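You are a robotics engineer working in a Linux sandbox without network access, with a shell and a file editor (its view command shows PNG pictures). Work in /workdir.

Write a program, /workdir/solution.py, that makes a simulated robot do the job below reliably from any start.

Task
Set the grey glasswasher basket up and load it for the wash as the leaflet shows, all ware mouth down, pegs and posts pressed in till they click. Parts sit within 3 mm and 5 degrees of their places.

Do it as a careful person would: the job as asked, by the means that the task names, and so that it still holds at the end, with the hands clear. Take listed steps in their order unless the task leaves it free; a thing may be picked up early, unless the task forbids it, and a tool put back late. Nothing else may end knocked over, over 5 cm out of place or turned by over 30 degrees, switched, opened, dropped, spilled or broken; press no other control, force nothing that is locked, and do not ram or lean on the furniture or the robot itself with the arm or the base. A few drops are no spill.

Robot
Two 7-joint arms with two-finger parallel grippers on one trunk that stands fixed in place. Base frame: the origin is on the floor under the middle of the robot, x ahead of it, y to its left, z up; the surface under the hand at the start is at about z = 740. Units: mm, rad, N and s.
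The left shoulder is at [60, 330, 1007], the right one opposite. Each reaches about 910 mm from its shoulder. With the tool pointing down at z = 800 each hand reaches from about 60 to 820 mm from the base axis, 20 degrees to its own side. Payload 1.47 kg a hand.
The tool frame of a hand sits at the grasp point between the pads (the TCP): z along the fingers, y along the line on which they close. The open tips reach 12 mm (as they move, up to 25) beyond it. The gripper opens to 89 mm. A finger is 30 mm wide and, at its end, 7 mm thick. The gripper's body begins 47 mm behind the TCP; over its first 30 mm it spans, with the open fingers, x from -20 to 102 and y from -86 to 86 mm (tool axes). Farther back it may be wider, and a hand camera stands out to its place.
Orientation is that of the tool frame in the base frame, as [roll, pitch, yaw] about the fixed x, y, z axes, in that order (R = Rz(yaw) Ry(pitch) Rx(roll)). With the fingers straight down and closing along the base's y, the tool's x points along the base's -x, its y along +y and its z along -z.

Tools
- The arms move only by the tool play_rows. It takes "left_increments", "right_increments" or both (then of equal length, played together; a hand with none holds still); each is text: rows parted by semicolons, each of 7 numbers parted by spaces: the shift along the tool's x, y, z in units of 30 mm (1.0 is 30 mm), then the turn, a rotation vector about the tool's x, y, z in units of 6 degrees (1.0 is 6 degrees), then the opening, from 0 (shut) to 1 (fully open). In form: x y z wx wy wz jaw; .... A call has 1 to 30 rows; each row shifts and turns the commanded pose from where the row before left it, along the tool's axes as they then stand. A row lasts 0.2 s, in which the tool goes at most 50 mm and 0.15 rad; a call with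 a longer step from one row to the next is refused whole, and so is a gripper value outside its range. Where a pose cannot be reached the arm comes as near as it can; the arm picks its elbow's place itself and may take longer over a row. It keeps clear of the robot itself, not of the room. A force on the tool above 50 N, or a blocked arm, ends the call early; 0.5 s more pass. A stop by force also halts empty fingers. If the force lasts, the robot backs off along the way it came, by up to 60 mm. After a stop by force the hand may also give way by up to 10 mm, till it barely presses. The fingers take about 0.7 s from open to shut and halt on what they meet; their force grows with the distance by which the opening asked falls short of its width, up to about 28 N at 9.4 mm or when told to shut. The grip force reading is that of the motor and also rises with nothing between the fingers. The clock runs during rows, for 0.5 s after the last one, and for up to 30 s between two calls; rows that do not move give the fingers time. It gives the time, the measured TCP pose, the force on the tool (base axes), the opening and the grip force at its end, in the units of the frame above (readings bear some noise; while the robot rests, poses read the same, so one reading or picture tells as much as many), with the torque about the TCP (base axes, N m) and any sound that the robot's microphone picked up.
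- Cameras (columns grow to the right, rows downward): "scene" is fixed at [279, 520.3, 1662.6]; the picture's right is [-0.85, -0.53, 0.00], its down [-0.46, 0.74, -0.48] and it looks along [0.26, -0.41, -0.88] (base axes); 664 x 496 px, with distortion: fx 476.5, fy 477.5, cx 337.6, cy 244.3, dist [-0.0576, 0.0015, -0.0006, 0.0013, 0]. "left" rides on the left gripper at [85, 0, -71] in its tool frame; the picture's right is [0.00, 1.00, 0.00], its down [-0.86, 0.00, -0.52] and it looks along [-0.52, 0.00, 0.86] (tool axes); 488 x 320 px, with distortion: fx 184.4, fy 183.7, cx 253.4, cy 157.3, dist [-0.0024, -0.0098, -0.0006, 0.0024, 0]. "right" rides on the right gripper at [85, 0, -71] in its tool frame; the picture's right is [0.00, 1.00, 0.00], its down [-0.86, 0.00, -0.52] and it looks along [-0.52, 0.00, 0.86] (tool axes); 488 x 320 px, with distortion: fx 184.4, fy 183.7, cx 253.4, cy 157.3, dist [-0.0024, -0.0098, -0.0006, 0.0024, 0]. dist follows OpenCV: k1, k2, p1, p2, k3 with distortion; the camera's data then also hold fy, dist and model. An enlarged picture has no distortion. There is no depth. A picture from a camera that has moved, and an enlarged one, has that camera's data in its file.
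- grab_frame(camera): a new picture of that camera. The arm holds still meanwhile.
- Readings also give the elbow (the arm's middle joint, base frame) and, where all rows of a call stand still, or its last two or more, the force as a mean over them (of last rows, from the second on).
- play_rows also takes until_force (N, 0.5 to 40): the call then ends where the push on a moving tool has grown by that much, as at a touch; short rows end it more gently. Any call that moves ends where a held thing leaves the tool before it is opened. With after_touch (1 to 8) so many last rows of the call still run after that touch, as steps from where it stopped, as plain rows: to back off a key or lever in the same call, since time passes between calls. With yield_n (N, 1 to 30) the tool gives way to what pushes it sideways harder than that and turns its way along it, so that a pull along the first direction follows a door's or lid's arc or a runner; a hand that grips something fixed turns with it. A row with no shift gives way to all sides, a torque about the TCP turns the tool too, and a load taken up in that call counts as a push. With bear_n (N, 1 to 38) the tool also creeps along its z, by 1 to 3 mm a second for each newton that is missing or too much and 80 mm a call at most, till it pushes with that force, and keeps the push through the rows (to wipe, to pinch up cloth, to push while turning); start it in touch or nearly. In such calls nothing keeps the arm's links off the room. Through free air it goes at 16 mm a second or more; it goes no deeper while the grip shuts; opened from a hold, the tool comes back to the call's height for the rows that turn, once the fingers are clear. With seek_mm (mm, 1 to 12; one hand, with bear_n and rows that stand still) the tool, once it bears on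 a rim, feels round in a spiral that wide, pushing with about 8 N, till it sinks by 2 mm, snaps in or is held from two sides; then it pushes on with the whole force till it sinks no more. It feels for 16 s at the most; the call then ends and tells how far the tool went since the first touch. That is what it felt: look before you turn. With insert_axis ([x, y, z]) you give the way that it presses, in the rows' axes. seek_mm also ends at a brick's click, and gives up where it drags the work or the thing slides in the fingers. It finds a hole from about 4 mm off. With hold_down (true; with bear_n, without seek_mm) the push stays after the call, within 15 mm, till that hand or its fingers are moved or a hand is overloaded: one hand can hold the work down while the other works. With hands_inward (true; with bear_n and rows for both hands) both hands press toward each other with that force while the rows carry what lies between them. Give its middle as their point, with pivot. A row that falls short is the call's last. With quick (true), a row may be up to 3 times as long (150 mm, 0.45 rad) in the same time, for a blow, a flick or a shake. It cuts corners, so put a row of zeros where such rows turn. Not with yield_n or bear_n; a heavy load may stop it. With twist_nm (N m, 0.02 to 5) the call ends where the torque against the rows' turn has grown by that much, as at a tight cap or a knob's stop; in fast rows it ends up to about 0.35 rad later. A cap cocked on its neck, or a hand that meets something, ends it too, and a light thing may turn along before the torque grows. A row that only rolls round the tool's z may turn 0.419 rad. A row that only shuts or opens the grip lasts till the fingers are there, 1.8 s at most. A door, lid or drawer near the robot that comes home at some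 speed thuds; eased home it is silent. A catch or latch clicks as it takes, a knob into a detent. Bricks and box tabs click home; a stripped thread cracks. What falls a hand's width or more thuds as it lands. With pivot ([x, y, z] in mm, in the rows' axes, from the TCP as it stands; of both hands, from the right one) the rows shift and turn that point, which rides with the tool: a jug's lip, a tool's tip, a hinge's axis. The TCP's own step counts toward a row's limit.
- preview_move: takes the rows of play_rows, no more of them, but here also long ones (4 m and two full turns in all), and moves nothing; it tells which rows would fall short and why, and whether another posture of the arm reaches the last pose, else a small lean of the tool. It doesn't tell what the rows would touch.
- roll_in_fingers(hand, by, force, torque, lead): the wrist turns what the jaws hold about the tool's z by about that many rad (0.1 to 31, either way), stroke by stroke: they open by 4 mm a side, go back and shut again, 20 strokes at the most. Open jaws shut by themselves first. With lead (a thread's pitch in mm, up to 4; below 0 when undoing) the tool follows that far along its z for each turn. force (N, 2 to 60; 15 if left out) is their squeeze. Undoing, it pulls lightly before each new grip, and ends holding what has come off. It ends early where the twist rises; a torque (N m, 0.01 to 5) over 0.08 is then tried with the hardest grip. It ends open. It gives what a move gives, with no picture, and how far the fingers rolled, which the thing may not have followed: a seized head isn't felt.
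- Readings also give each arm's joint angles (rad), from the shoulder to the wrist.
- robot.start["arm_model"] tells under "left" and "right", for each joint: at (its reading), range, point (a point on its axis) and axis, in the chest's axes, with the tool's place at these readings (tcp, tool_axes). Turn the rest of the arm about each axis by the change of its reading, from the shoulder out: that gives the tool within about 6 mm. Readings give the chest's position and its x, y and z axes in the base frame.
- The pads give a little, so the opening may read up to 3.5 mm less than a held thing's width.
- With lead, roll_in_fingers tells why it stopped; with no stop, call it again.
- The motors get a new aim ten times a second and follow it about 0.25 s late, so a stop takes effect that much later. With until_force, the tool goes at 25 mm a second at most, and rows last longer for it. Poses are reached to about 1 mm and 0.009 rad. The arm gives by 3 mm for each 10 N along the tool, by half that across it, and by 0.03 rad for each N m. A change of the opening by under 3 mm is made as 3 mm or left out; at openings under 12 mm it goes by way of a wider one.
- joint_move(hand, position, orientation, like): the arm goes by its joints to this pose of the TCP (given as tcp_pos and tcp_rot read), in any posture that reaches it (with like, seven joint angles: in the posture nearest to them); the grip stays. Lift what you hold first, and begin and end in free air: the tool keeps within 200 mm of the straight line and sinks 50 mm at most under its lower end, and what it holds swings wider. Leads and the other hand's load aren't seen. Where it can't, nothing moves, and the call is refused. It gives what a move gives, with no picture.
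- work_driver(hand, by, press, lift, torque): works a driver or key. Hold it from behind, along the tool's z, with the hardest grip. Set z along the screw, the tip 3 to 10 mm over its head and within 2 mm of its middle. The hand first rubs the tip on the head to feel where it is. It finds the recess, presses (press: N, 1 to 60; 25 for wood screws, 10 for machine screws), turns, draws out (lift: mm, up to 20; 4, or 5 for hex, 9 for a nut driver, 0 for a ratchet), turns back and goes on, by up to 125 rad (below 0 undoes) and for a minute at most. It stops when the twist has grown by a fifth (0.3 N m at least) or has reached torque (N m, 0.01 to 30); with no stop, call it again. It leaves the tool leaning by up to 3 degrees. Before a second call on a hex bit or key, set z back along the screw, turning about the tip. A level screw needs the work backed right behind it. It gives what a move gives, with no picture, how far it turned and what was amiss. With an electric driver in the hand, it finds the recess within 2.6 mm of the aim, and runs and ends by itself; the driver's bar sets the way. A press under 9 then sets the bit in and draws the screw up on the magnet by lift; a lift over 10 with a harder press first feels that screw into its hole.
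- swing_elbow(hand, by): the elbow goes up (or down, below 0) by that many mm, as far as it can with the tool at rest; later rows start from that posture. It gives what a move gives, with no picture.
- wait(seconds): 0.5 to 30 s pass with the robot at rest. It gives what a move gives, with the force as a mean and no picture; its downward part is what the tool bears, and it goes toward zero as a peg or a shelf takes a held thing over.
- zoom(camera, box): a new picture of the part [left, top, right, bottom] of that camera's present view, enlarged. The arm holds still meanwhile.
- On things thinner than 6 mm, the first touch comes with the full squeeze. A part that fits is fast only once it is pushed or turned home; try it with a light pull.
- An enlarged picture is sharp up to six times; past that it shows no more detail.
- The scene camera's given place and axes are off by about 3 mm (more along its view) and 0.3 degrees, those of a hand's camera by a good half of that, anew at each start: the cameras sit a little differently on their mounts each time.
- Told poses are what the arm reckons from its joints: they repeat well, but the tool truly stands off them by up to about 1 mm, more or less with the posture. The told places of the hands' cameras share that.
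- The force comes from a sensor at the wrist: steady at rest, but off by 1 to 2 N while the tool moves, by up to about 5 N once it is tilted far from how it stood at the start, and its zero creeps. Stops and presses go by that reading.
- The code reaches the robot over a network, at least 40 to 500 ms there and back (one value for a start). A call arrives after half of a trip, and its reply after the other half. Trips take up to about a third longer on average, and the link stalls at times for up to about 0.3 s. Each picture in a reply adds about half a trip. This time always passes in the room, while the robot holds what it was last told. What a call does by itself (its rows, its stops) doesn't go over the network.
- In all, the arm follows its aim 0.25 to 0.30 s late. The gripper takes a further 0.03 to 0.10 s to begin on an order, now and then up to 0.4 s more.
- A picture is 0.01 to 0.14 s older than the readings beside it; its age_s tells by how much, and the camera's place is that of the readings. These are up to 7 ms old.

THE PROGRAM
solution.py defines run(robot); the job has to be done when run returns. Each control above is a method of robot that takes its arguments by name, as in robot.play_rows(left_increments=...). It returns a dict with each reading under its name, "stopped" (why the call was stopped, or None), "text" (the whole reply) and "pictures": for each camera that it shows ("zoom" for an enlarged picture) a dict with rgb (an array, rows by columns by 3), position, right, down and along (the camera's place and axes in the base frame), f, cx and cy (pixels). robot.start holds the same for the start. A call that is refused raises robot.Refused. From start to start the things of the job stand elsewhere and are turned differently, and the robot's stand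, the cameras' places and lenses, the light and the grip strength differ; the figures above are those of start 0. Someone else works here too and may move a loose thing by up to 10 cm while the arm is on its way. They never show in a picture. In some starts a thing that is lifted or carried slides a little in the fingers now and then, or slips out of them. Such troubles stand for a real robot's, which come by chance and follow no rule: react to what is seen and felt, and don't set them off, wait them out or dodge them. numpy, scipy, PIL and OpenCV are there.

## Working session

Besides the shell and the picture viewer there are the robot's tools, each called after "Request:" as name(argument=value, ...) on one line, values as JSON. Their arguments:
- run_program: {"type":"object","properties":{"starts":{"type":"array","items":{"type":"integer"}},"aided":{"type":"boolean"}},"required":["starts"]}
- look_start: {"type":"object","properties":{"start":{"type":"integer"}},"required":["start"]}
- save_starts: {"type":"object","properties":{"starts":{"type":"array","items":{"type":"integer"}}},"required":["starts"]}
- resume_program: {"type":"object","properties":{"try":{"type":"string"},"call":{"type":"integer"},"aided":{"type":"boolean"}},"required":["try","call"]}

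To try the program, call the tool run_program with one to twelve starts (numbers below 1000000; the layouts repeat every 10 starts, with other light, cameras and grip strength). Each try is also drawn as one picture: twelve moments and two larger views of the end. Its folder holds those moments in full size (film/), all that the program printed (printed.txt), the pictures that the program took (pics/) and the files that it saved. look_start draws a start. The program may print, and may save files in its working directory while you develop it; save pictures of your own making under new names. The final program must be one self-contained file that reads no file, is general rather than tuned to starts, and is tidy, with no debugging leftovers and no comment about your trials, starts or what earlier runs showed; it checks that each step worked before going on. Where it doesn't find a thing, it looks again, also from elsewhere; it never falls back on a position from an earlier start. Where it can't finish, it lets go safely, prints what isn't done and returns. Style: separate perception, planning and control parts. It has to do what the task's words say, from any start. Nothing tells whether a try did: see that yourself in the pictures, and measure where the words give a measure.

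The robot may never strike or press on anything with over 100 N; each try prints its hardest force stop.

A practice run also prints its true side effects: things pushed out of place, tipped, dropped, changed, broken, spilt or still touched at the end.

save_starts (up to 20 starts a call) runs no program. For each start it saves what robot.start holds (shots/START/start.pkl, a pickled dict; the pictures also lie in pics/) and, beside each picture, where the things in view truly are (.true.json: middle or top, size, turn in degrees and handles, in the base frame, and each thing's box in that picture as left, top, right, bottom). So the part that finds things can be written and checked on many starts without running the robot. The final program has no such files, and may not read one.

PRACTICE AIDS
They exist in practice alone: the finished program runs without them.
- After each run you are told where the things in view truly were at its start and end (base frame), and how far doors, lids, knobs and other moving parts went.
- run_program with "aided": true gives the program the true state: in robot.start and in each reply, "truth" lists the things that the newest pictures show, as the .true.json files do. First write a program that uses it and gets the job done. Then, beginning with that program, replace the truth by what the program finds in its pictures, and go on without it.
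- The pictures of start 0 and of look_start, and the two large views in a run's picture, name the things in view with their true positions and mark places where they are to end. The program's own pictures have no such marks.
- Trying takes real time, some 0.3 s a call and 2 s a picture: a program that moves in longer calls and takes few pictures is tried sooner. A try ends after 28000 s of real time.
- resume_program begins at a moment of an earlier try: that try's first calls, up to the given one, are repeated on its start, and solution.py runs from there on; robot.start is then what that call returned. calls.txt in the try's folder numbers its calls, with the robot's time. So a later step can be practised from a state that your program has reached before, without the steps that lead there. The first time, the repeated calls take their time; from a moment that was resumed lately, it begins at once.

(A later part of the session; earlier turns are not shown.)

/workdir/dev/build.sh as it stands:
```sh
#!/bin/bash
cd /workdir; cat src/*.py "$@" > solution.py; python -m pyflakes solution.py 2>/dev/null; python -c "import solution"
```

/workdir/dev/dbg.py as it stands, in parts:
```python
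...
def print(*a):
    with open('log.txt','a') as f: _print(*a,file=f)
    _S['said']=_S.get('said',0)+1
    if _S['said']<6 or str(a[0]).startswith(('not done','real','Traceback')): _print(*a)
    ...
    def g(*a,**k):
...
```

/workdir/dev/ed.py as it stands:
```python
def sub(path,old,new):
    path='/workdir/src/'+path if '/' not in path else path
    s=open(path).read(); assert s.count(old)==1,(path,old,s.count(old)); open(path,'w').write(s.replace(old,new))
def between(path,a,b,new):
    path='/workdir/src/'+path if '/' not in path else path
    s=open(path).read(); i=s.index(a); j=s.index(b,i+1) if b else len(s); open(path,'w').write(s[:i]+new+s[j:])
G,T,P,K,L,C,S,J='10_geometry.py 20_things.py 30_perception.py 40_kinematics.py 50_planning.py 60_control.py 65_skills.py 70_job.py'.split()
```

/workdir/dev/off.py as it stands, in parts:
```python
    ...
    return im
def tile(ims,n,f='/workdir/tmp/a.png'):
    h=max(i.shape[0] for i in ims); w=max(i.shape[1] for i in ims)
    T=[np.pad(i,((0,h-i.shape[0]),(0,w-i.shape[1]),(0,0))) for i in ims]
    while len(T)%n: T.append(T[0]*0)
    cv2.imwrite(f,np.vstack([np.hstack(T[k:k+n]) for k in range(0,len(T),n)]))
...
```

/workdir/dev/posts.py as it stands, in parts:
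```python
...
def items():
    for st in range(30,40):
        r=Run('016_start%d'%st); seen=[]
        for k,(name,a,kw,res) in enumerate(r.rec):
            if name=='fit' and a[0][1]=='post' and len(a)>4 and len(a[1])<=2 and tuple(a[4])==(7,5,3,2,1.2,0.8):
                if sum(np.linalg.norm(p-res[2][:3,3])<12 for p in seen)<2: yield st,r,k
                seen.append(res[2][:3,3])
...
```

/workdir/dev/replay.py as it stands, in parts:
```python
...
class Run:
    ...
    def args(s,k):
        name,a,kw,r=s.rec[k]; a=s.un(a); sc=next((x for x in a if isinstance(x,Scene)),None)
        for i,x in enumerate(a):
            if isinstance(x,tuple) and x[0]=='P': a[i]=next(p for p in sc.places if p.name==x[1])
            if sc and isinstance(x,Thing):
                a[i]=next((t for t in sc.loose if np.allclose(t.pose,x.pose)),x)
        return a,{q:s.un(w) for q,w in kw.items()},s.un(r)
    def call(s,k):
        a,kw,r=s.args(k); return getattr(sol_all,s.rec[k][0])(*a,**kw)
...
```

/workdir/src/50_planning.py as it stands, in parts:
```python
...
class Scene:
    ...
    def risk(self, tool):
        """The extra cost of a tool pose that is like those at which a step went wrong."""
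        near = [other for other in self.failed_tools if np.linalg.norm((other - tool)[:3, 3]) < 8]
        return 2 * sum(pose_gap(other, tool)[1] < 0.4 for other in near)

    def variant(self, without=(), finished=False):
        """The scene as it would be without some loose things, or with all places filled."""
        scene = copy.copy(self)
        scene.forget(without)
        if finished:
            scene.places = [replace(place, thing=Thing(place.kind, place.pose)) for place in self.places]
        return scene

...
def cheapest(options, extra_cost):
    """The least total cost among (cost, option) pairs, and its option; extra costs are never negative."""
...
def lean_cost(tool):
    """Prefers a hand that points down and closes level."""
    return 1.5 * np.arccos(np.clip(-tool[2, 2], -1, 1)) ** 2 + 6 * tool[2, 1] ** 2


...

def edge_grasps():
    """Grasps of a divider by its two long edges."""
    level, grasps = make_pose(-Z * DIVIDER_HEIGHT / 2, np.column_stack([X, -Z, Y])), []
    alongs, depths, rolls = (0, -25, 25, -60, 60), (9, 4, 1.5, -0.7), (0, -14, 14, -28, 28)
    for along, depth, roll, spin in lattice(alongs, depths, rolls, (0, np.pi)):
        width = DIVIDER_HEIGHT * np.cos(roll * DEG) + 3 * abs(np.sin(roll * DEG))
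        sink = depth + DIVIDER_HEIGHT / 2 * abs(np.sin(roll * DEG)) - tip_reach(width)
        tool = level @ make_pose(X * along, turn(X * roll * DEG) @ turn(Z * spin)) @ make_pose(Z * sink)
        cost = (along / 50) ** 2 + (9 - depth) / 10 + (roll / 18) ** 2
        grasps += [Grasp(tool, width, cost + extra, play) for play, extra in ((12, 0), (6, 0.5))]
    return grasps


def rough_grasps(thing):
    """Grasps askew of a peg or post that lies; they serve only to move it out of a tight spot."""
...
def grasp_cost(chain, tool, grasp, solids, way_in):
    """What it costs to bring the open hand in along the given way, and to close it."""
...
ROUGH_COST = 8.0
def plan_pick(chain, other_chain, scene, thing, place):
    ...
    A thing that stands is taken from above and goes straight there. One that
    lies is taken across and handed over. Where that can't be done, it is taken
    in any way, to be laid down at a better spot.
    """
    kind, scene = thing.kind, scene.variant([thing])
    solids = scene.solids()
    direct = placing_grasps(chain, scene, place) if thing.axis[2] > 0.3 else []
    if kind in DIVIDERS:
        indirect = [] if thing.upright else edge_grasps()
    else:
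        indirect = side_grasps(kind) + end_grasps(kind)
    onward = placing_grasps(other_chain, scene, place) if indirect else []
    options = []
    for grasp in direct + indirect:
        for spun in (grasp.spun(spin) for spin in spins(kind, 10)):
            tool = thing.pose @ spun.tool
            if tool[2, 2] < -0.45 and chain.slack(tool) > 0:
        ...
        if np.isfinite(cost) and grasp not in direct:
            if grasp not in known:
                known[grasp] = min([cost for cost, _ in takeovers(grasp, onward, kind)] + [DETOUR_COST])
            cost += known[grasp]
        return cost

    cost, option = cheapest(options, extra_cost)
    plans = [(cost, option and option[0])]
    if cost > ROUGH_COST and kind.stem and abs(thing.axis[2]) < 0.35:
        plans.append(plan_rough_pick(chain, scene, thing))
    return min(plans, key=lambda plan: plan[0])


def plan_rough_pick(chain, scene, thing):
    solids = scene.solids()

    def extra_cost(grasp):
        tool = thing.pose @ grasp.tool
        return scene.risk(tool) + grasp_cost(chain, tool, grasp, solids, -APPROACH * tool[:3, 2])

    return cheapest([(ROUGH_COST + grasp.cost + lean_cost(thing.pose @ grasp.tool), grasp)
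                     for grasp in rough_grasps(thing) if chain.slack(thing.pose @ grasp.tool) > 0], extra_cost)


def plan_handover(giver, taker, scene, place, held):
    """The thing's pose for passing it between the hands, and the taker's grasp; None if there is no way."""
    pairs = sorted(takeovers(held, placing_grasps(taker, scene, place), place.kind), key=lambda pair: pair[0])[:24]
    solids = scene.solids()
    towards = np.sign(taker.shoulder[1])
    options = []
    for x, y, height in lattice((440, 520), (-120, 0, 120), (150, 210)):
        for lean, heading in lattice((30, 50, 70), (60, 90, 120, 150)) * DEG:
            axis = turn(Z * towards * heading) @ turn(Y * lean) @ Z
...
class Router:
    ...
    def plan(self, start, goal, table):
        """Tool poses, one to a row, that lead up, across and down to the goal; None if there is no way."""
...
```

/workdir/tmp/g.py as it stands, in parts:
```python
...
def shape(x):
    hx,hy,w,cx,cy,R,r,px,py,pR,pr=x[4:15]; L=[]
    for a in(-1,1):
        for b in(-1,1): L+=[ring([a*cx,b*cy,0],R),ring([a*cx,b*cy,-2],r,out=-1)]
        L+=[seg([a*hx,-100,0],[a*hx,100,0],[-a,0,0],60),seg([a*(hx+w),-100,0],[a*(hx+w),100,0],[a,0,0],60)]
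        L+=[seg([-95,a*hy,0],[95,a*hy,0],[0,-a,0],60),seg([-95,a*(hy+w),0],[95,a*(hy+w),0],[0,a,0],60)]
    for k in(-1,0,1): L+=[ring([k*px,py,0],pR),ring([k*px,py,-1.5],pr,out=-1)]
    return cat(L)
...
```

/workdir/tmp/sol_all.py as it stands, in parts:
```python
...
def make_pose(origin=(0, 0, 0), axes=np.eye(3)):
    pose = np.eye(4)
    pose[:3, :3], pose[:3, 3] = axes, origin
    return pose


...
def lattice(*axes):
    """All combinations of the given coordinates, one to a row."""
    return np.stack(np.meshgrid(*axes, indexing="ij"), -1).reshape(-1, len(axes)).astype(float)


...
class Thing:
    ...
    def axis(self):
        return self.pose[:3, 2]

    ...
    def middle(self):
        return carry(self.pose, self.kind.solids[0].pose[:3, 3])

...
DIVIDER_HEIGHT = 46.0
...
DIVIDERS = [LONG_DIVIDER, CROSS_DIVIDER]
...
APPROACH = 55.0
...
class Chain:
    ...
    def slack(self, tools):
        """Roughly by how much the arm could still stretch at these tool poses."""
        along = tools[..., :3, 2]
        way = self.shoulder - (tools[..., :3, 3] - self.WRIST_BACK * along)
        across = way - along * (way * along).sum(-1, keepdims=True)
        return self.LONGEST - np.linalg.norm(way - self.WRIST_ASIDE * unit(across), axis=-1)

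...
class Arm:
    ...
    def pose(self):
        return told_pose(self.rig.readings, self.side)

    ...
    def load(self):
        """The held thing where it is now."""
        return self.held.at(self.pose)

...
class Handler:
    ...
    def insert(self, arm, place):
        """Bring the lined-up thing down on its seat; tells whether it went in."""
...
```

```bash
cd /workdir/dev && cat > /tmp/e1.py <<'EOF'
from ed import *
between(L,"def edge_grasps():","        width = DIVIDER_HEIGHT * np.cos",'''def edge_grasps(alongs):
    """Grasps of a divider by its two long edges, at these distances from its middle."""
    level, grasps = make_pose(-Z * DIVIDER_HEIGHT / 2, np.column_stack([X, -Z, Y])), []
    for along, depth, roll, spin in lattice(alongs, (9, 4, 1.5, -0.7), (0, -14, 14, -28, 28), (0, np.pi)):
''')
sub(L,"else edge_grasps()","else edge_grasps((0, -25, 25, -60, 60))")
between(L,"    if cost > ROUGH_COST and kind.stem","def plan_handover",'''    if cost > ROUGH_COST and kind.stem and abs(thing.axis[2]) < 0.35:
        plans.append(plan_tight_pick(chain, scene, thing, rough_grasps(thing)))
    if cost > ROUGH_COST and kind in DIVIDERS and not thing.upright:
        plans.append(plan_tight_pick(chain, scene, thing, edge_grasps(np.arange(-80, 81, 2.5))))
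    return min(plans, key=lambda plan: plan[0])


def plan_tight_pick(chain, scene, thing, grasps):
    """The cost and the best of these grasps for getting a thing out of a tight spot, whatever comes after."""
    solids, tools = scene.solids(), {grasp: thing.pose @ grasp.tool for grasp in grasps}
    options = [(ROUGH_COST + grasp.cost + lean_cost(tool), grasp)
               for grasp, tool in tools.items() if tool[2, 2] < -0.45 and chain.slack(tool) > 0]
    return cheapest(options, lambda grasp: scene.risk(tools[grasp])
                    + grasp_cost(chain, tools[grasp], grasp, solids, -APPROACH * tools[grasp][:3, 2]))


''')
EOF
PYTHONPATH=.:$PYTHONPATH python /tmp/e1.py; cat > /tmp/t1.py <<'EOF'
from replay import *
import time
r=Run('022_start39'); print(r.rec[59][0])
for k in (58,59,60):
    if r.rec[k][0]=='plan_pick':
        t=time.time(); c,g=r.call(k); print(k,c,g and (g.width,g.play,g.cost),time.time()-t)
        a,kw,_=r.args(k)
        if g:
            thing=a[3]; print((thing.pose@g.tool).round(2))
            print(plan_handover(a[0],a[1],a[2].variant([thing]),a[4],g))
EOF
PYTHONPATH=.:$PYTHONPATH python /tmp/t1.py; sed -n '/^def edge_grasps/,/^def rough/p' ../src/50_planning.py
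```

```text
plan_pick
59 13.814475849573627 (np.float64(45.35936909549484), 12, np.float64(3.824938271604938)) 3.5973639488220215
[[  -0.29    0.94    0.19  511.3 ]
 [   0.96    0.28    0.06 -175.26]
 [  -0.      0.2    -0.98  776.66]
 [   0.      0.      0.      1.  ]]
(array([[   1.  ,    0.  ,    0.  ,  520.  ],
       [  -0.  ,    0.34,    0.94, -120.  ],
       [   0.  ,   -0.94,    0.34,  890.26],
       [   0.  ,    0.  ,    0.  ,    1.  ]]), Grasp(tool=array([[ 1.  ,  0.  ,  0.  ,  0.  ],
       [ 0.  , -1.  , -0.  ,  0.  ],
       [ 0.  ,  0.  , -1.  ,  4.59],
       [ 0.  ,  0.  ,  0.  ,  1.  ]]), width=3.0, cost=np.float64(0.14091243961325872), play=16.0, rough=False))
60 13.400299232485295 (np.float64(45.35936909549484), 12, np.float64(3.824938271604938)) 2.796046018600464
[[   0.29   -0.94    0.19  511.3 ]
 [  -0.96   -0.28    0.06 -175.26]
 [   0.     -0.2    -0.98  776.66]
 [   0.      0.      0.      1.  ]]
(array([[ -1.  ,  -0.  ,   0.  , 520.  ],
       [ -0.  ,  -0.34,  -0.94, 120.  ],
       [  0.  ,  -0.94,   0.34, 890.26],
       [  0.  ,   0.  ,   0.  ,   1.  ]]), Grasp(tool=array([[-1.  ,  0.  ,  0.  , -0.  ],
       [ 0.  ,  1.  ,  0.  , -0.  ],
       [ 0.  ,  0.  , -1.  ,  4.59],
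       [ 0.  ,  0.  ,  0.  ,  1.  ]]), width=3.0, cost=np.float64(0.2811960733568861), play=16.0, rough=False))
def edge_grasps(alongs):
    """Grasps of a divider by its two long edges, at these distances from its middle."""
    level, grasps = make_pose(-Z * DIVIDER_HEIGHT / 2, np.column_stack([X, -Z, Y])), []
    for along, depth, roll, spin in lattice(alongs, (9, 4, 1.5, -0.7), (0, -14, 14, -28, 28), (0, np.pi)):
        width = DIVIDER_HEIGHT * np.cos(roll * DEG) + 3 * abs(np.sin(roll * DEG))
        sink = depth + DIVIDER_HEIGHT / 2 * abs(np.sin(roll * DEG)) - tip_reach(width)
        tool = level @ make_pose(X * along, turn(X * roll * DEG) @ turn(Z * spin)) @ make_pose(Z * sink)
        cost = (along / 50) ** 2 + (9 - depth) / 10 + (roll / 18) ** 2
        grasps += [Grasp(tool, width, cost + extra, play) for play, extra in ((12, 0), (6, 0.5))]
    return grasps


def rough_grasps(thing):
```

```bash
cd /workdir && dev/build.sh && awk 'length>120{print FILENAME": "FNR}' solution.py; wc -l solution.py; cp -r src src_023
```

```text
2725 solution.py
```

Request:
run_program(starts=[60,61,62,63,64,65,66,67,68,69])

```text
start 60: the program ran to its end; ended at 1611 s after 903 calls; force stops 0; side effects: none; picture: runs/023_start60/film.png
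truly, at the start (base frame, mm): 
truly, at the end (base frame, mm): long divider middle [591.0, 101.0, 771.0], turned -90.0 degrees; cross divider middle [556.0, 64.0, 771.0], turned 180.0 degrees; long divider middle [522.0, 101.0, 771.0], turned -90.0 degrees; cross divider middle [557.0, 138.0, 771.0], turned 180.0 degrees; amber water glass middle [487.0, 28.0, 785.0], turned 86.0 degrees; amber water glass middle [486.0, 175.0, 785.0], turned 36.0 degrees; amber water glass middle [487.0, 102.0, 785.0], turned 75.0 degrees; green water glass middle [557.0, 175.0, 788.0], turned 36.0 degrees; green water glass middle [557.0, 102.0, 788.0], turned 70.0 degrees; green water glass middle [556.0, 28.0, 788.0], turned 74.0 degrees; red coffee beaker middle [627.0, 101.0, 786.0], turned 37.0 degrees; red coffee beaker middle [625.0, 28.0, 786.0], turned 96.0 degrees; red coffee beaker middle [627.0, 176.0, 786.0], turned 36.0 degrees; stacking post middle [671.0, -20.0, 810.0], turned -179.0 degrees; stacking post middle [441.0, 223.0, 810.0], turned -180.0 degrees; stacking post middle [441.0, -19.0, 810.0], turned 159.0 degrees
right red beaker: the red beaker has slipped from the fingers

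start 61: the program ran to its end; ended at 1944 s after 976 calls; force stops 0; side effects: none; picture: runs/023_start61/film.png
truly, at the start (base frame, mm): 
truly, at the end (base frame, mm): long divider middle [591.0, 0.0, 771.0], turned -90.0 degrees; cross divider middle [556.0, 37.0, 771.0], turned -180.0 degrees; long divider middle [521.0, 0.0, 771.0], turned -90.0 degrees; cross divider middle [557.0, -37.0, 771.0], turned -180.0 degrees; amber water glass middle [487.0, -74.0, 785.0], turned 98.0 degrees; amber water glass middle [486.0, 74.0, 785.0], turned 8.0 degrees; amber water glass middle [486.0, 0.0, 785.0], turned 37.0 degrees; green water glass middle [556.0, 74.0, 788.0], turned 53.0 degrees; green water glass middle [557.0, 0.0, 788.0], turned 96.0 degrees; green water glass middle [556.0, -74.0, 788.0], turned 64.0 degrees; red coffee beaker middle [626.0, -74.0, 786.0], turned 66.0 degrees; red coffee beaker middle [626.0, 0.0, 786.0], turned 76.0 degrees; red coffee beaker middle [627.0, 74.0, 786.0], turned 51.0 degrees; stacking post middle [441.0, -121.0, 810.0], turned 165.0 degrees; stacking post middle [441.0, 121.0, 810.0], turned -139.0 degrees; orange marker peg middle [486.0, 124.0, 795.0], turned -120.0 degrees

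start 62: the program ran to its end; ended at 1746 s after 969 calls; force stops 0; side effects: none; picture: runs/023_start62/film.png
truly, at the start (base frame, mm): 
truly, at the end (base frame, mm): long divider middle [591.0, -49.0, 771.0], turned 90.0 degrees; cross divider middle [556.0, -12.0, 771.0], turned 0.0 degrees; long divider middle [521.0, -49.0, 771.0], turned 90.0 degrees; cross divider middle [556.0, -86.0, 771.0], turned 0.0 degrees; amber water glass middle [486.0, 25.0, 785.0], turned 37.0 degrees; amber water glass middle [486.0, -49.0, 785.0], turned 91.0 degrees; amber water glass middle [486.0, -124.0, 785.0], turned 84.0 degrees; green water glass middle [556.0, -49.0, 788.0], turned 81.0 degrees; green water glass middle [556.0, 25.0, 788.0], turned 61.0 degrees; green water glass middle [556.0, -124.0, 788.0], turned 70.0 degrees; red coffee beaker middle [625.0, 25.0, 786.0], turned 57.0 degrees; red coffee beaker middle [626.0, -124.0, 786.0], turned 31.0 degrees; red coffee beaker middle [625.0, -50.0, 786.0], turned 83.0 degrees; stacking post middle [671.0, -170.0, 810.0], turned 167.0 degrees; stacking post middle [441.0, -170.0, 810.0], turned 160.0 degrees; stacking post middle [440.0, 72.0, 810.0], turned 98.0 degrees
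near long divider: there is no free way for the left hand

start 63: the program ran to its end; ended at 1961 s after 963 calls; force stops 0; side effects: none; picture: runs/023_start63/film.png
truly, at the start (base frame, mm): long divider middle [585.0, -283.0, 771.0], turned -90.0 degrees; cross divider middle [685.0, -283.0, 771.0], turned -90.0 degrees; long divider middle [635.0, -283.0, 771.0], turned -90.0 degrees; cross divider middle [735.0, -283.0, 771.0], turned -90.0 degrees; amber water glass middle [576.0, 284.0, 781.0], turned 92.0 degrees; amber water glass middle [482.0, 200.0, 781.0], turned 92.0 degrees; amber water glass middle [671.0, 367.0, 781.0], turned 92.0 degrees; green water glass middle [476.0, 360.0, 784.0], turned 92.0 degrees; green water glass middle [579.0, 204.0, 784.0], turned 92.0 degrees; green water glass middle [674.0, 287.0, 784.0], turned 92.0 degrees; red coffee beaker middle [479.0, 280.0, 782.0], turned 92.0 degrees; red coffee beaker middle [574.0, 364.0, 782.0], turned 92.0 degrees; red coffee beaker middle [677.0, 208.0, 782.0], turned 92.0 degrees; stacking post middle [496.0, -179.0, 759.0], turned -25.0 degrees; stacking post middle [497.0, -462.0, 751.0], turned -54.0 degrees; stacking post middle [434.0, -151.0, 751.0], turned -136.0 degrees
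truly, at the end (base frame, mm): long divider middle [640.0, 0.0, 771.0], turned -90.0 degrees; cross divider middle [605.0, 37.0, 771.0], turned 180.0 degrees; long divider middle [570.0, 0.0, 771.0], turned -90.0 degrees; cross divider middle [605.0, -37.0, 771.0], turned 180.0 degrees; amber water glass middle [534.0, -1.0, 785.0], turned 88.0 degrees; amber water glass middle [535.0, 73.0, 785.0], turned 58.0 degrees; amber water glass middle [535.0, -75.0, 785.0], turned 86.0 degrees; green water glass middle [605.0, 73.0, 788.0], turned 41.0 degrees; green water glass middle [605.0, -1.0, 788.0], turned 90.0 degrees; green water glass middle [605.0, -74.0, 788.0], turned 76.0 degrees; red coffee beaker middle [675.0, 0.0, 786.0], turned 152.0 degrees; red coffee beaker middle [674.0, 73.0, 786.0], turned 58.0 degrees; red coffee beaker middle [675.0, -74.0, 786.0], turned 83.0 degrees; stacking post middle [490.0, -121.0, 810.0], turned 145.0 degrees; stacking post middle [720.0, -121.0, 810.0], turned 141.0 degrees; stacking post middle [720.0, 121.0, 810.0], turned 84.0 degrees
far left post: the post is no longer where it was

start 64: the program ran to its end; ended at 1740 s after 909 calls; force stops 0; side effects: none; picture: runs/023_start64/film.png
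truly, at the start (base frame, mm): long divider middle [579.0, -272.0, 771.0], turned -88.0 degrees; cross divider middle [679.0, -269.0, 771.0], turned -88.0 degrees; long divider middle [629.0, -271.0, 771.0], turned -88.0 degrees; cross divider middle [729.0, -267.0, 771.0], turned -88.0 degrees; amber water glass middle [579.0, 277.0, 781.0], turned 87.0 degrees; amber water glass middle [476.0, 202.0, 781.0], turned 87.0 degrees; amber water glass middle [681.0, 351.0, 781.0], turned 87.0 degrees; green water glass middle [486.0, 362.0, 784.0], turned 87.0 degrees; green water glass middle [574.0, 197.0, 784.0], turned 87.0 degrees; green water glass middle [677.0, 271.0, 784.0], turned 87.0 degrees; red coffee beaker middle [481.0, 282.0, 782.0], turned 87.0 degrees; red coffee beaker middle [583.0, 357.0, 782.0], turned 87.0 degrees; red coffee beaker middle [672.0, 191.0, 782.0], turned 87.0 degrees; stacking post middle [779.0, -9.0, 751.0], turned 119.0 degrees; stacking post middle [549.0, -279.0, 759.0], turned 1.0 degrees; stacking post middle [443.0, -342.0, 759.0], turned -128.0 degrees
truly, at the end (base frame, mm): long divider middle [640.0, 1.0, 771.0], turned -90.0 degrees; cross divider middle [605.0, 39.0, 771.0], turned 180.0 degrees; long divider middle [570.0, 2.0, 771.0], turned -90.0 degrees; cross divider middle [605.0, -35.0, 771.0], turned 180.0 degrees; amber water glass middle [535.0, 76.0, 785.0], turned 40.0 degrees; amber water glass middle [535.0, 1.0, 785.0], turned 75.0 degrees; amber water glass middle [535.0, -72.0, 785.0], turned 67.0 degrees; green water glass middle [605.0, 75.0, 788.0], turned 45.0 degrees; green water glass middle [605.0, -72.0, 788.0], turned 69.0 degrees; green water glass middle [604.0, 1.0, 788.0],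 turned 66.0 degrees; red coffee beaker middle [674.0, 2.0, 786.0], turned 36.0 degrees; red coffee beaker middle [674.0, 76.0, 786.0], turned 51.0 degrees; red coffee beaker middle [674.0, -72.0, 786.0], turned 73.0 degrees; stacking post middle [720.0, 123.0, 810.0], turned -111.0 degrees; stacking post middle [489.0, -119.0, 810.0], turned 144.0 degrees; stacking post middle [490.0, 123.0, 810.0], turned -146.0 degrees
left red beaker: the red beaker is no longer where it was

start 65: the program ran to its end; ended at 1598 s after 931 calls; force stops 0; side effects: none; picture: runs/023_start65/film.png
truly, at the start (base frame, mm): 
truly, at the end (base frame, mm): long divider middle [691.0, 152.0, 771.0], turned -90.0 degrees; cross divider middle [656.0, 188.0, 771.0], turned -180.0 degrees; long divider middle [621.0, 151.0, 771.0], turned -90.0 degrees; cross divider middle [656.0, 114.0, 771.0], turned -180.0 degrees; amber water glass middle [585.0, 225.0, 785.0], turned 53.0 degrees; amber water glass middle [587.0, 150.0, 785.0], turned 79.0 degrees; amber water glass middle [587.0, 77.0, 785.0], turned 104.0 degrees; green water glass middle [656.0, 77.0, 788.0], turned 76.0 degrees; green water glass middle [655.0, 151.0, 788.0], turned 64.0 degrees; green water glass middle [656.0, 224.0, 788.0], turned 70.0 degrees; red coffee beaker middle [726.0, 151.0, 786.0], turned 121.0 degrees; red coffee beaker middle [727.0, 77.0, 786.0], turned 113.0 degrees; red coffee beaker middle [725.0, 225.0, 786.0], turned 52.0 degrees; stacking post middle [770.0, 273.0, 810.0], turned -4.0 degrees; stacking post middle [772.0, 31.0, 810.0], turned -8.0 degrees; stacking post middle [542.0, 30.0, 810.0], turned 36.0 degrees

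start 66: the program ran to its end; ended at 1730 s after 903 calls; force stops 0; side effects: none; picture: runs/023_start66/film.png
truly, at the start (base frame, mm): 
truly, at the end (base frame, mm): long divider middle [540.0, 50.0, 771.0], turned -90.0 degrees; cross divider middle [504.0, 13.0, 771.0], turned -180.0 degrees; long divider middle [470.0, 50.0, 771.0], turned -90.0 degrees; cross divider middle [505.0, 87.0, 771.0], turned -180.0 degrees; amber water glass middle [435.0, 124.0, 785.0], turned 52.0 degrees; amber water glass middle [435.0, 49.0, 785.0], turned 66.0 degrees; amber water glass middle [435.0, -24.0, 785.0], turned 88.0 degrees; green water glass middle [504.0, 124.0, 788.0], turned 16.0 degrees; green water glass middle [504.0, 50.0, 788.0], turned 86.0 degrees; green water glass middle [505.0, -25.0, 788.0], turned 80.0 degrees; red coffee beaker middle [575.0, 124.0, 786.0], turned 31.0 degrees; red coffee beaker middle [574.0, 51.0, 786.0], turned 85.0 degrees; red coffee beaker middle [574.0, -24.0, 786.0], turned 87.0 degrees; stacking post middle [620.0, -71.0, 810.0], turned -166.0 degrees; stacking post middle [389.0, 170.0, 810.0], turned -153.0 degrees; stacking post middle [390.0, -72.0, 810.0], turned 132.0 degrees
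left green glass: the green glass is no longer where it was

start 67: the program ran to its end; ended at 1761 s after 933 calls; force stops 0; side effects: none; picture: runs/023_start67/film.png
truly, at the start (base frame, mm): 
truly, at the end (base frame, mm): long divider middle [639.0, 1.0, 771.0], turned -90.0 degrees; cross divider middle [604.0, 38.0, 771.0], turned -180.0 degrees; long divider middle [569.0, 1.0, 771.0], turned -90.0 degrees; cross divider middle [605.0, -36.0, 771.0], turned -180.0 degrees; amber water glass middle [534.0, 1.0, 785.0], turned 94.0 degrees; amber water glass middle [534.0, 74.0, 785.0], turned 46.0 degrees; amber water glass middle [534.0, -73.0, 785.0], turned 89.0 degrees; green water glass middle [604.0, 74.0, 788.0], turned 56.0 degrees; green water glass middle [604.0, 0.0, 788.0], turned 85.0 degrees; green water glass middle [605.0, -74.0, 788.0], turned 75.0 degrees; red coffee beaker middle [674.0, 74.0, 786.0], turned 57.0 degrees; red coffee beaker middle [674.0, 0.0, 786.0], turned 138.0 degrees; red coffee beaker middle [675.0, -73.0, 786.0], turned 83.0 degrees; stacking post middle [489.0, 121.0, 810.0], turned -171.0 degrees; stacking post middle [719.0, 122.0, 810.0], turned -48.0 degrees; stacking post middle [719.0, -120.0, 810.0], turned 4.0 degrees
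green peg: the green peg is no longer where it was

start 68: the program ran to its end; ended at 1975 s after 964 calls; force stops 0; side effects: none; picture: runs/023_start68/film.png
truly, at the start (base frame, mm): 
truly, at the end (base frame, mm): long divider middle [640.0, 150.0, 771.0], turned -90.0 degrees; cross divider middle [605.0, 187.0, 771.0], turned -180.0 degrees; long divider middle [570.0, 150.0, 771.0], turned -90.0 degrees; cross divider middle [605.0, 113.0, 771.0], turned -180.0 degrees; amber water glass middle [535.0, 150.0, 785.0], turned 142.0 degrees; amber water glass middle [535.0, 77.0, 785.0], turned 83.0 degrees; amber water glass middle [534.0, 224.0, 785.0], turned 27.0 degrees; green water glass middle [606.0, 76.0, 788.0], turned 72.0 degrees; green water glass middle [605.0, 150.0, 788.0], turned 97.0 degrees; green water glass middle [605.0, 224.0, 788.0], turned 45.0 degrees; red coffee beaker middle [675.0, 77.0, 786.0], turned 71.0 degrees; red coffee beaker middle [675.0, 150.0, 786.0], turned 53.0 degrees; red coffee beaker middle [675.0, 224.0, 786.0], turned 47.0 degrees; stacking post middle [490.0, 271.0, 810.0], turned -175.0 degrees; stacking post middle [490.0, 29.0, 810.0], turned 177.0 degrees; stacking post middle [720.0, 271.0, 810.0], turned 138.0 degrees
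making room: the post has slipped from the fingers

start 69: the program ran to its end; ended at 1877 s after 959 calls; force stops 0; side effects: none; picture: runs/023_start69/film.png
truly, at the start (base frame, mm): 
truly, at the end (base frame, mm): long divider middle [590.0, 0.0, 771.0], turned 90.0 degrees; cross divider middle [555.0, 38.0, 771.0], turned 0.0 degrees; long divider middle [520.0, 0.0, 771.0], turned -90.0 degrees; cross divider middle [555.0, -37.0, 771.0], turned 0.0 degrees; amber water glass middle [486.0, -74.0, 785.0], turned 97.0 degrees; amber water glass middle [484.0, 74.0, 785.0], turned 49.0 degrees; amber water glass middle [485.0, 0.0, 785.0], turned 91.0 degrees; green water glass middle [555.0, -74.0, 788.0], turned 76.0 degrees; green water glass middle [554.0, 73.0, 788.0], turned 58.0 degrees; green water glass middle [555.0, 0.0, 788.0], turned 81.0 degrees; red coffee beaker middle [625.0, -74.0, 786.0], turned 80.0 degrees; red coffee beaker middle [624.0, 0.0, 786.0], turned 80.0 degrees; red coffee beaker middle [625.0, 74.0, 786.0], turned 50.0 degrees; stacking post middle [440.0, -121.0, 810.0], turned -129.0 degrees; stacking post middle [670.0, -121.0, 810.0], turned -13.0 degrees; stacking post middle [439.0, 121.0, 810.0], turned 109.0 degrees
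near long divider: the long divider is no longer where it was
```

```bash
cd /workdir; ls runs/023_start60 runs/023_start60/film | head -50; for s in 60 61 62 63 64 65 66 67 68 69; do echo "== $s: $(cat runs/023_start$s/printed.txt | tr '\n' '|')"; done; head -5 runs/023_start60/calls.txt | cut -c1-200; cmp solution.py <(cat src/*.py) && echo same
```

```text
runs/023_start60:
calls.txt
film
film.png
pics
printed.txt
solution.py

runs/023_start60/film:
00_0s.png
01_35s.png
02_101s.png
03_144s.png
04_234s.png
05_348s.png
06_547s.png
07_779s.png
08_970s.png
09_1142s.png
10_1404s.png
11_1611s.png
== 60: right red beaker: the red beaker has slipped from the fingers|
== 61: 
== 62: near long divider: there is no free way for the left hand|
== 63: far left post: the post is no longer where it was|
== 64: left red beaker: the red beaker is no longer where it was|
== 65: 
== 66: left green glass: the green glass is no longer where it was|
== 67: green peg: the green peg is no longer where it was|
== 68: making room: the post has slipped from the fingers|
== 69: near long divider: the long divider is no longer where it was|
1 3.3 s joint_move
2 6.7 s joint_move
3 10.1 s play_rows
4 10.2 s zoom
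5 10.4 s grab_frame
same
```

View /workdir/runs/023_start60/film.png

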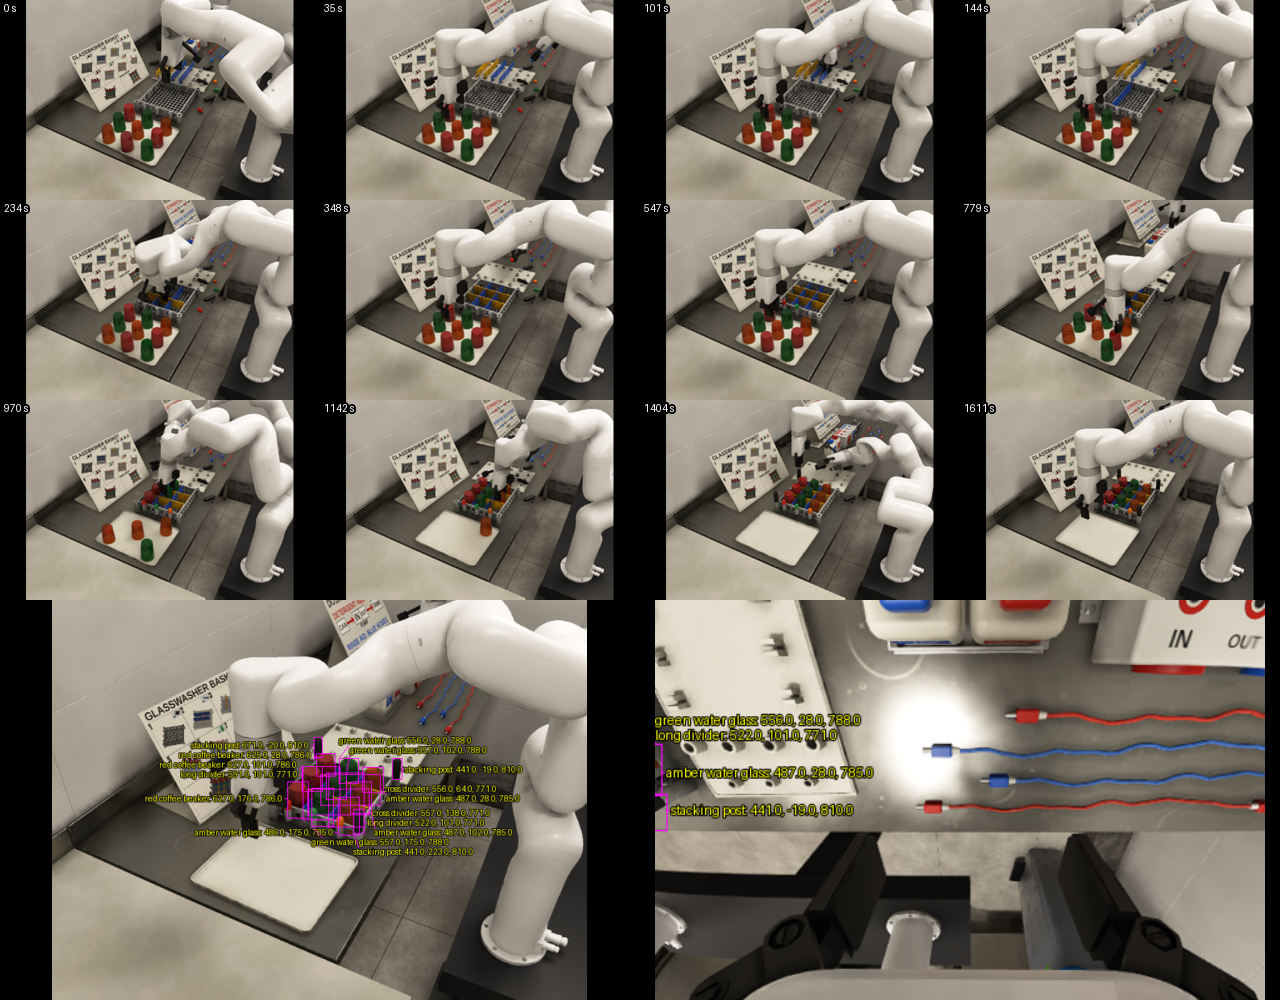

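```bash
cd /workdir && ls runs/023_start60/pics | tail -8; ls runs/023_start60/pics | wc -l; cat > dev/ends.py <<'EOF'
import sys,glob,cv2,numpy as np
run=sys.argv[1]; starts=sys.argv[2:]
ims=[]
for s in starts:
    fs=sorted(glob.glob('/workdir/runs/%s_start%s/pics/*.png'%(run,s)),key=lambda f:int(f.split('/')[-1].split('_')[0]))
    for f in fs[-2:]:
        im=cv2.imread(f); im=cv2.resize(im,(640,int(640*im.shape[0]/im.shape[1])))
        im=(255*(im/255)**0.75).astype(np.uint8)
        cv2.putText(im,s+' '+f.split('/')[-1],(5,18),0,0.6,(0,255,255),2); ims.append(im)
h=max(i.shape[0] for i in ims); ims=[np.pad(i,((0,h-i.shape[0]),(0,0),(0,0))) for i in ims]
cv2.imwrite('/workdir/tmp/a.png',np.vstack([np.hstack(ims[k:k+2]) for k in range(0,len(ims),2)]))
EOF
python dev/ends.py 023 60 61 62
```

```text
955_zoom.json
955_zoom.png
956_zoom.json
956_zoom.png
961_zoom.json
961_zoom.png
963_zoom.json
963_zoom.png
516
```

View /workdir/tmp/a.png

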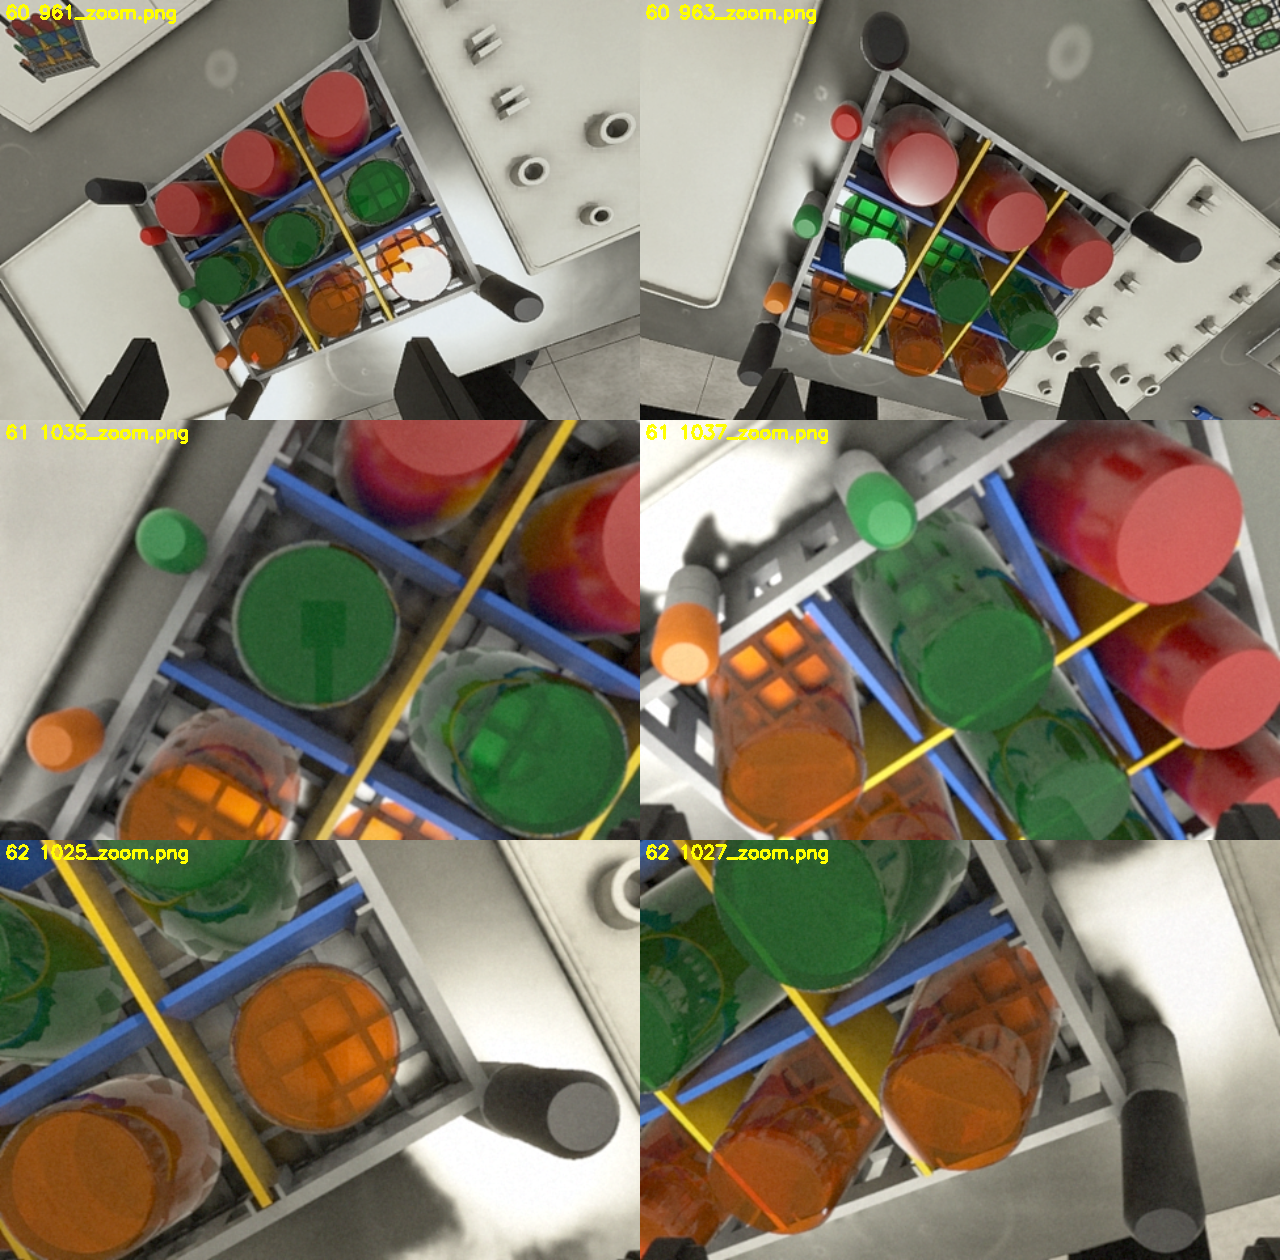

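```bash
cd /workdir && cat > dev/ends.py <<'EOF'
import sys,glob,json,cv2,numpy as np
run=sys.argv[1]; starts=sys.argv[2:]
ims=[]
for s in starts:
    fs=sorted(glob.glob('/workdir/runs/%s_start%s/pics/*.png'%(run,s)),key=lambda f:int(f.split('/')[-1].split('_')[0]))
    wide=[f for f in fs if json.load(open(f[:-4]+'.json'))['f']/cv2.imread(f).shape[1]<0.62] if 0 else []
    for f in fs[::-1]:
        if json.load(open(f[:-4]+'.json'))['f']/cv2.imread(f).shape[1]<0.62: wide.insert(0,f)
        if len(wide)==2: break
    for f in wide:
        im=cv2.imread(f); im=cv2.resize(im,(640,int(640*im.shape[0]/im.shape[1])))
        im=(255*(im/255)**0.75).astype(np.uint8)
        cv2.putText(im,s+' '+f.split('/')[-1]+' of '+fs[-1].split('/')[-1],(5,18),0,0.6,(0,0,255),2); ims.append(im)
h=max(i.shape[0] for i in ims); ims=[np.pad(i,((0,h-i.shape[0]),(0,0),(0,0))) for i in ims]
cv2.imwrite('/workdir/tmp/%s.png'%(starts[0]),np.vstack([np.hstack(ims[k:k+2]) for k in range(0,len(ims),2)]))
EOF
python dev/ends.py 023 61 62 63; python dev/ends.py 023 64 65 66; python dev/ends.py 023 67 68 69; ls tmp/6*.png
```

```text
tmp/61.png
tmp/64.png
tmp/67.png
```

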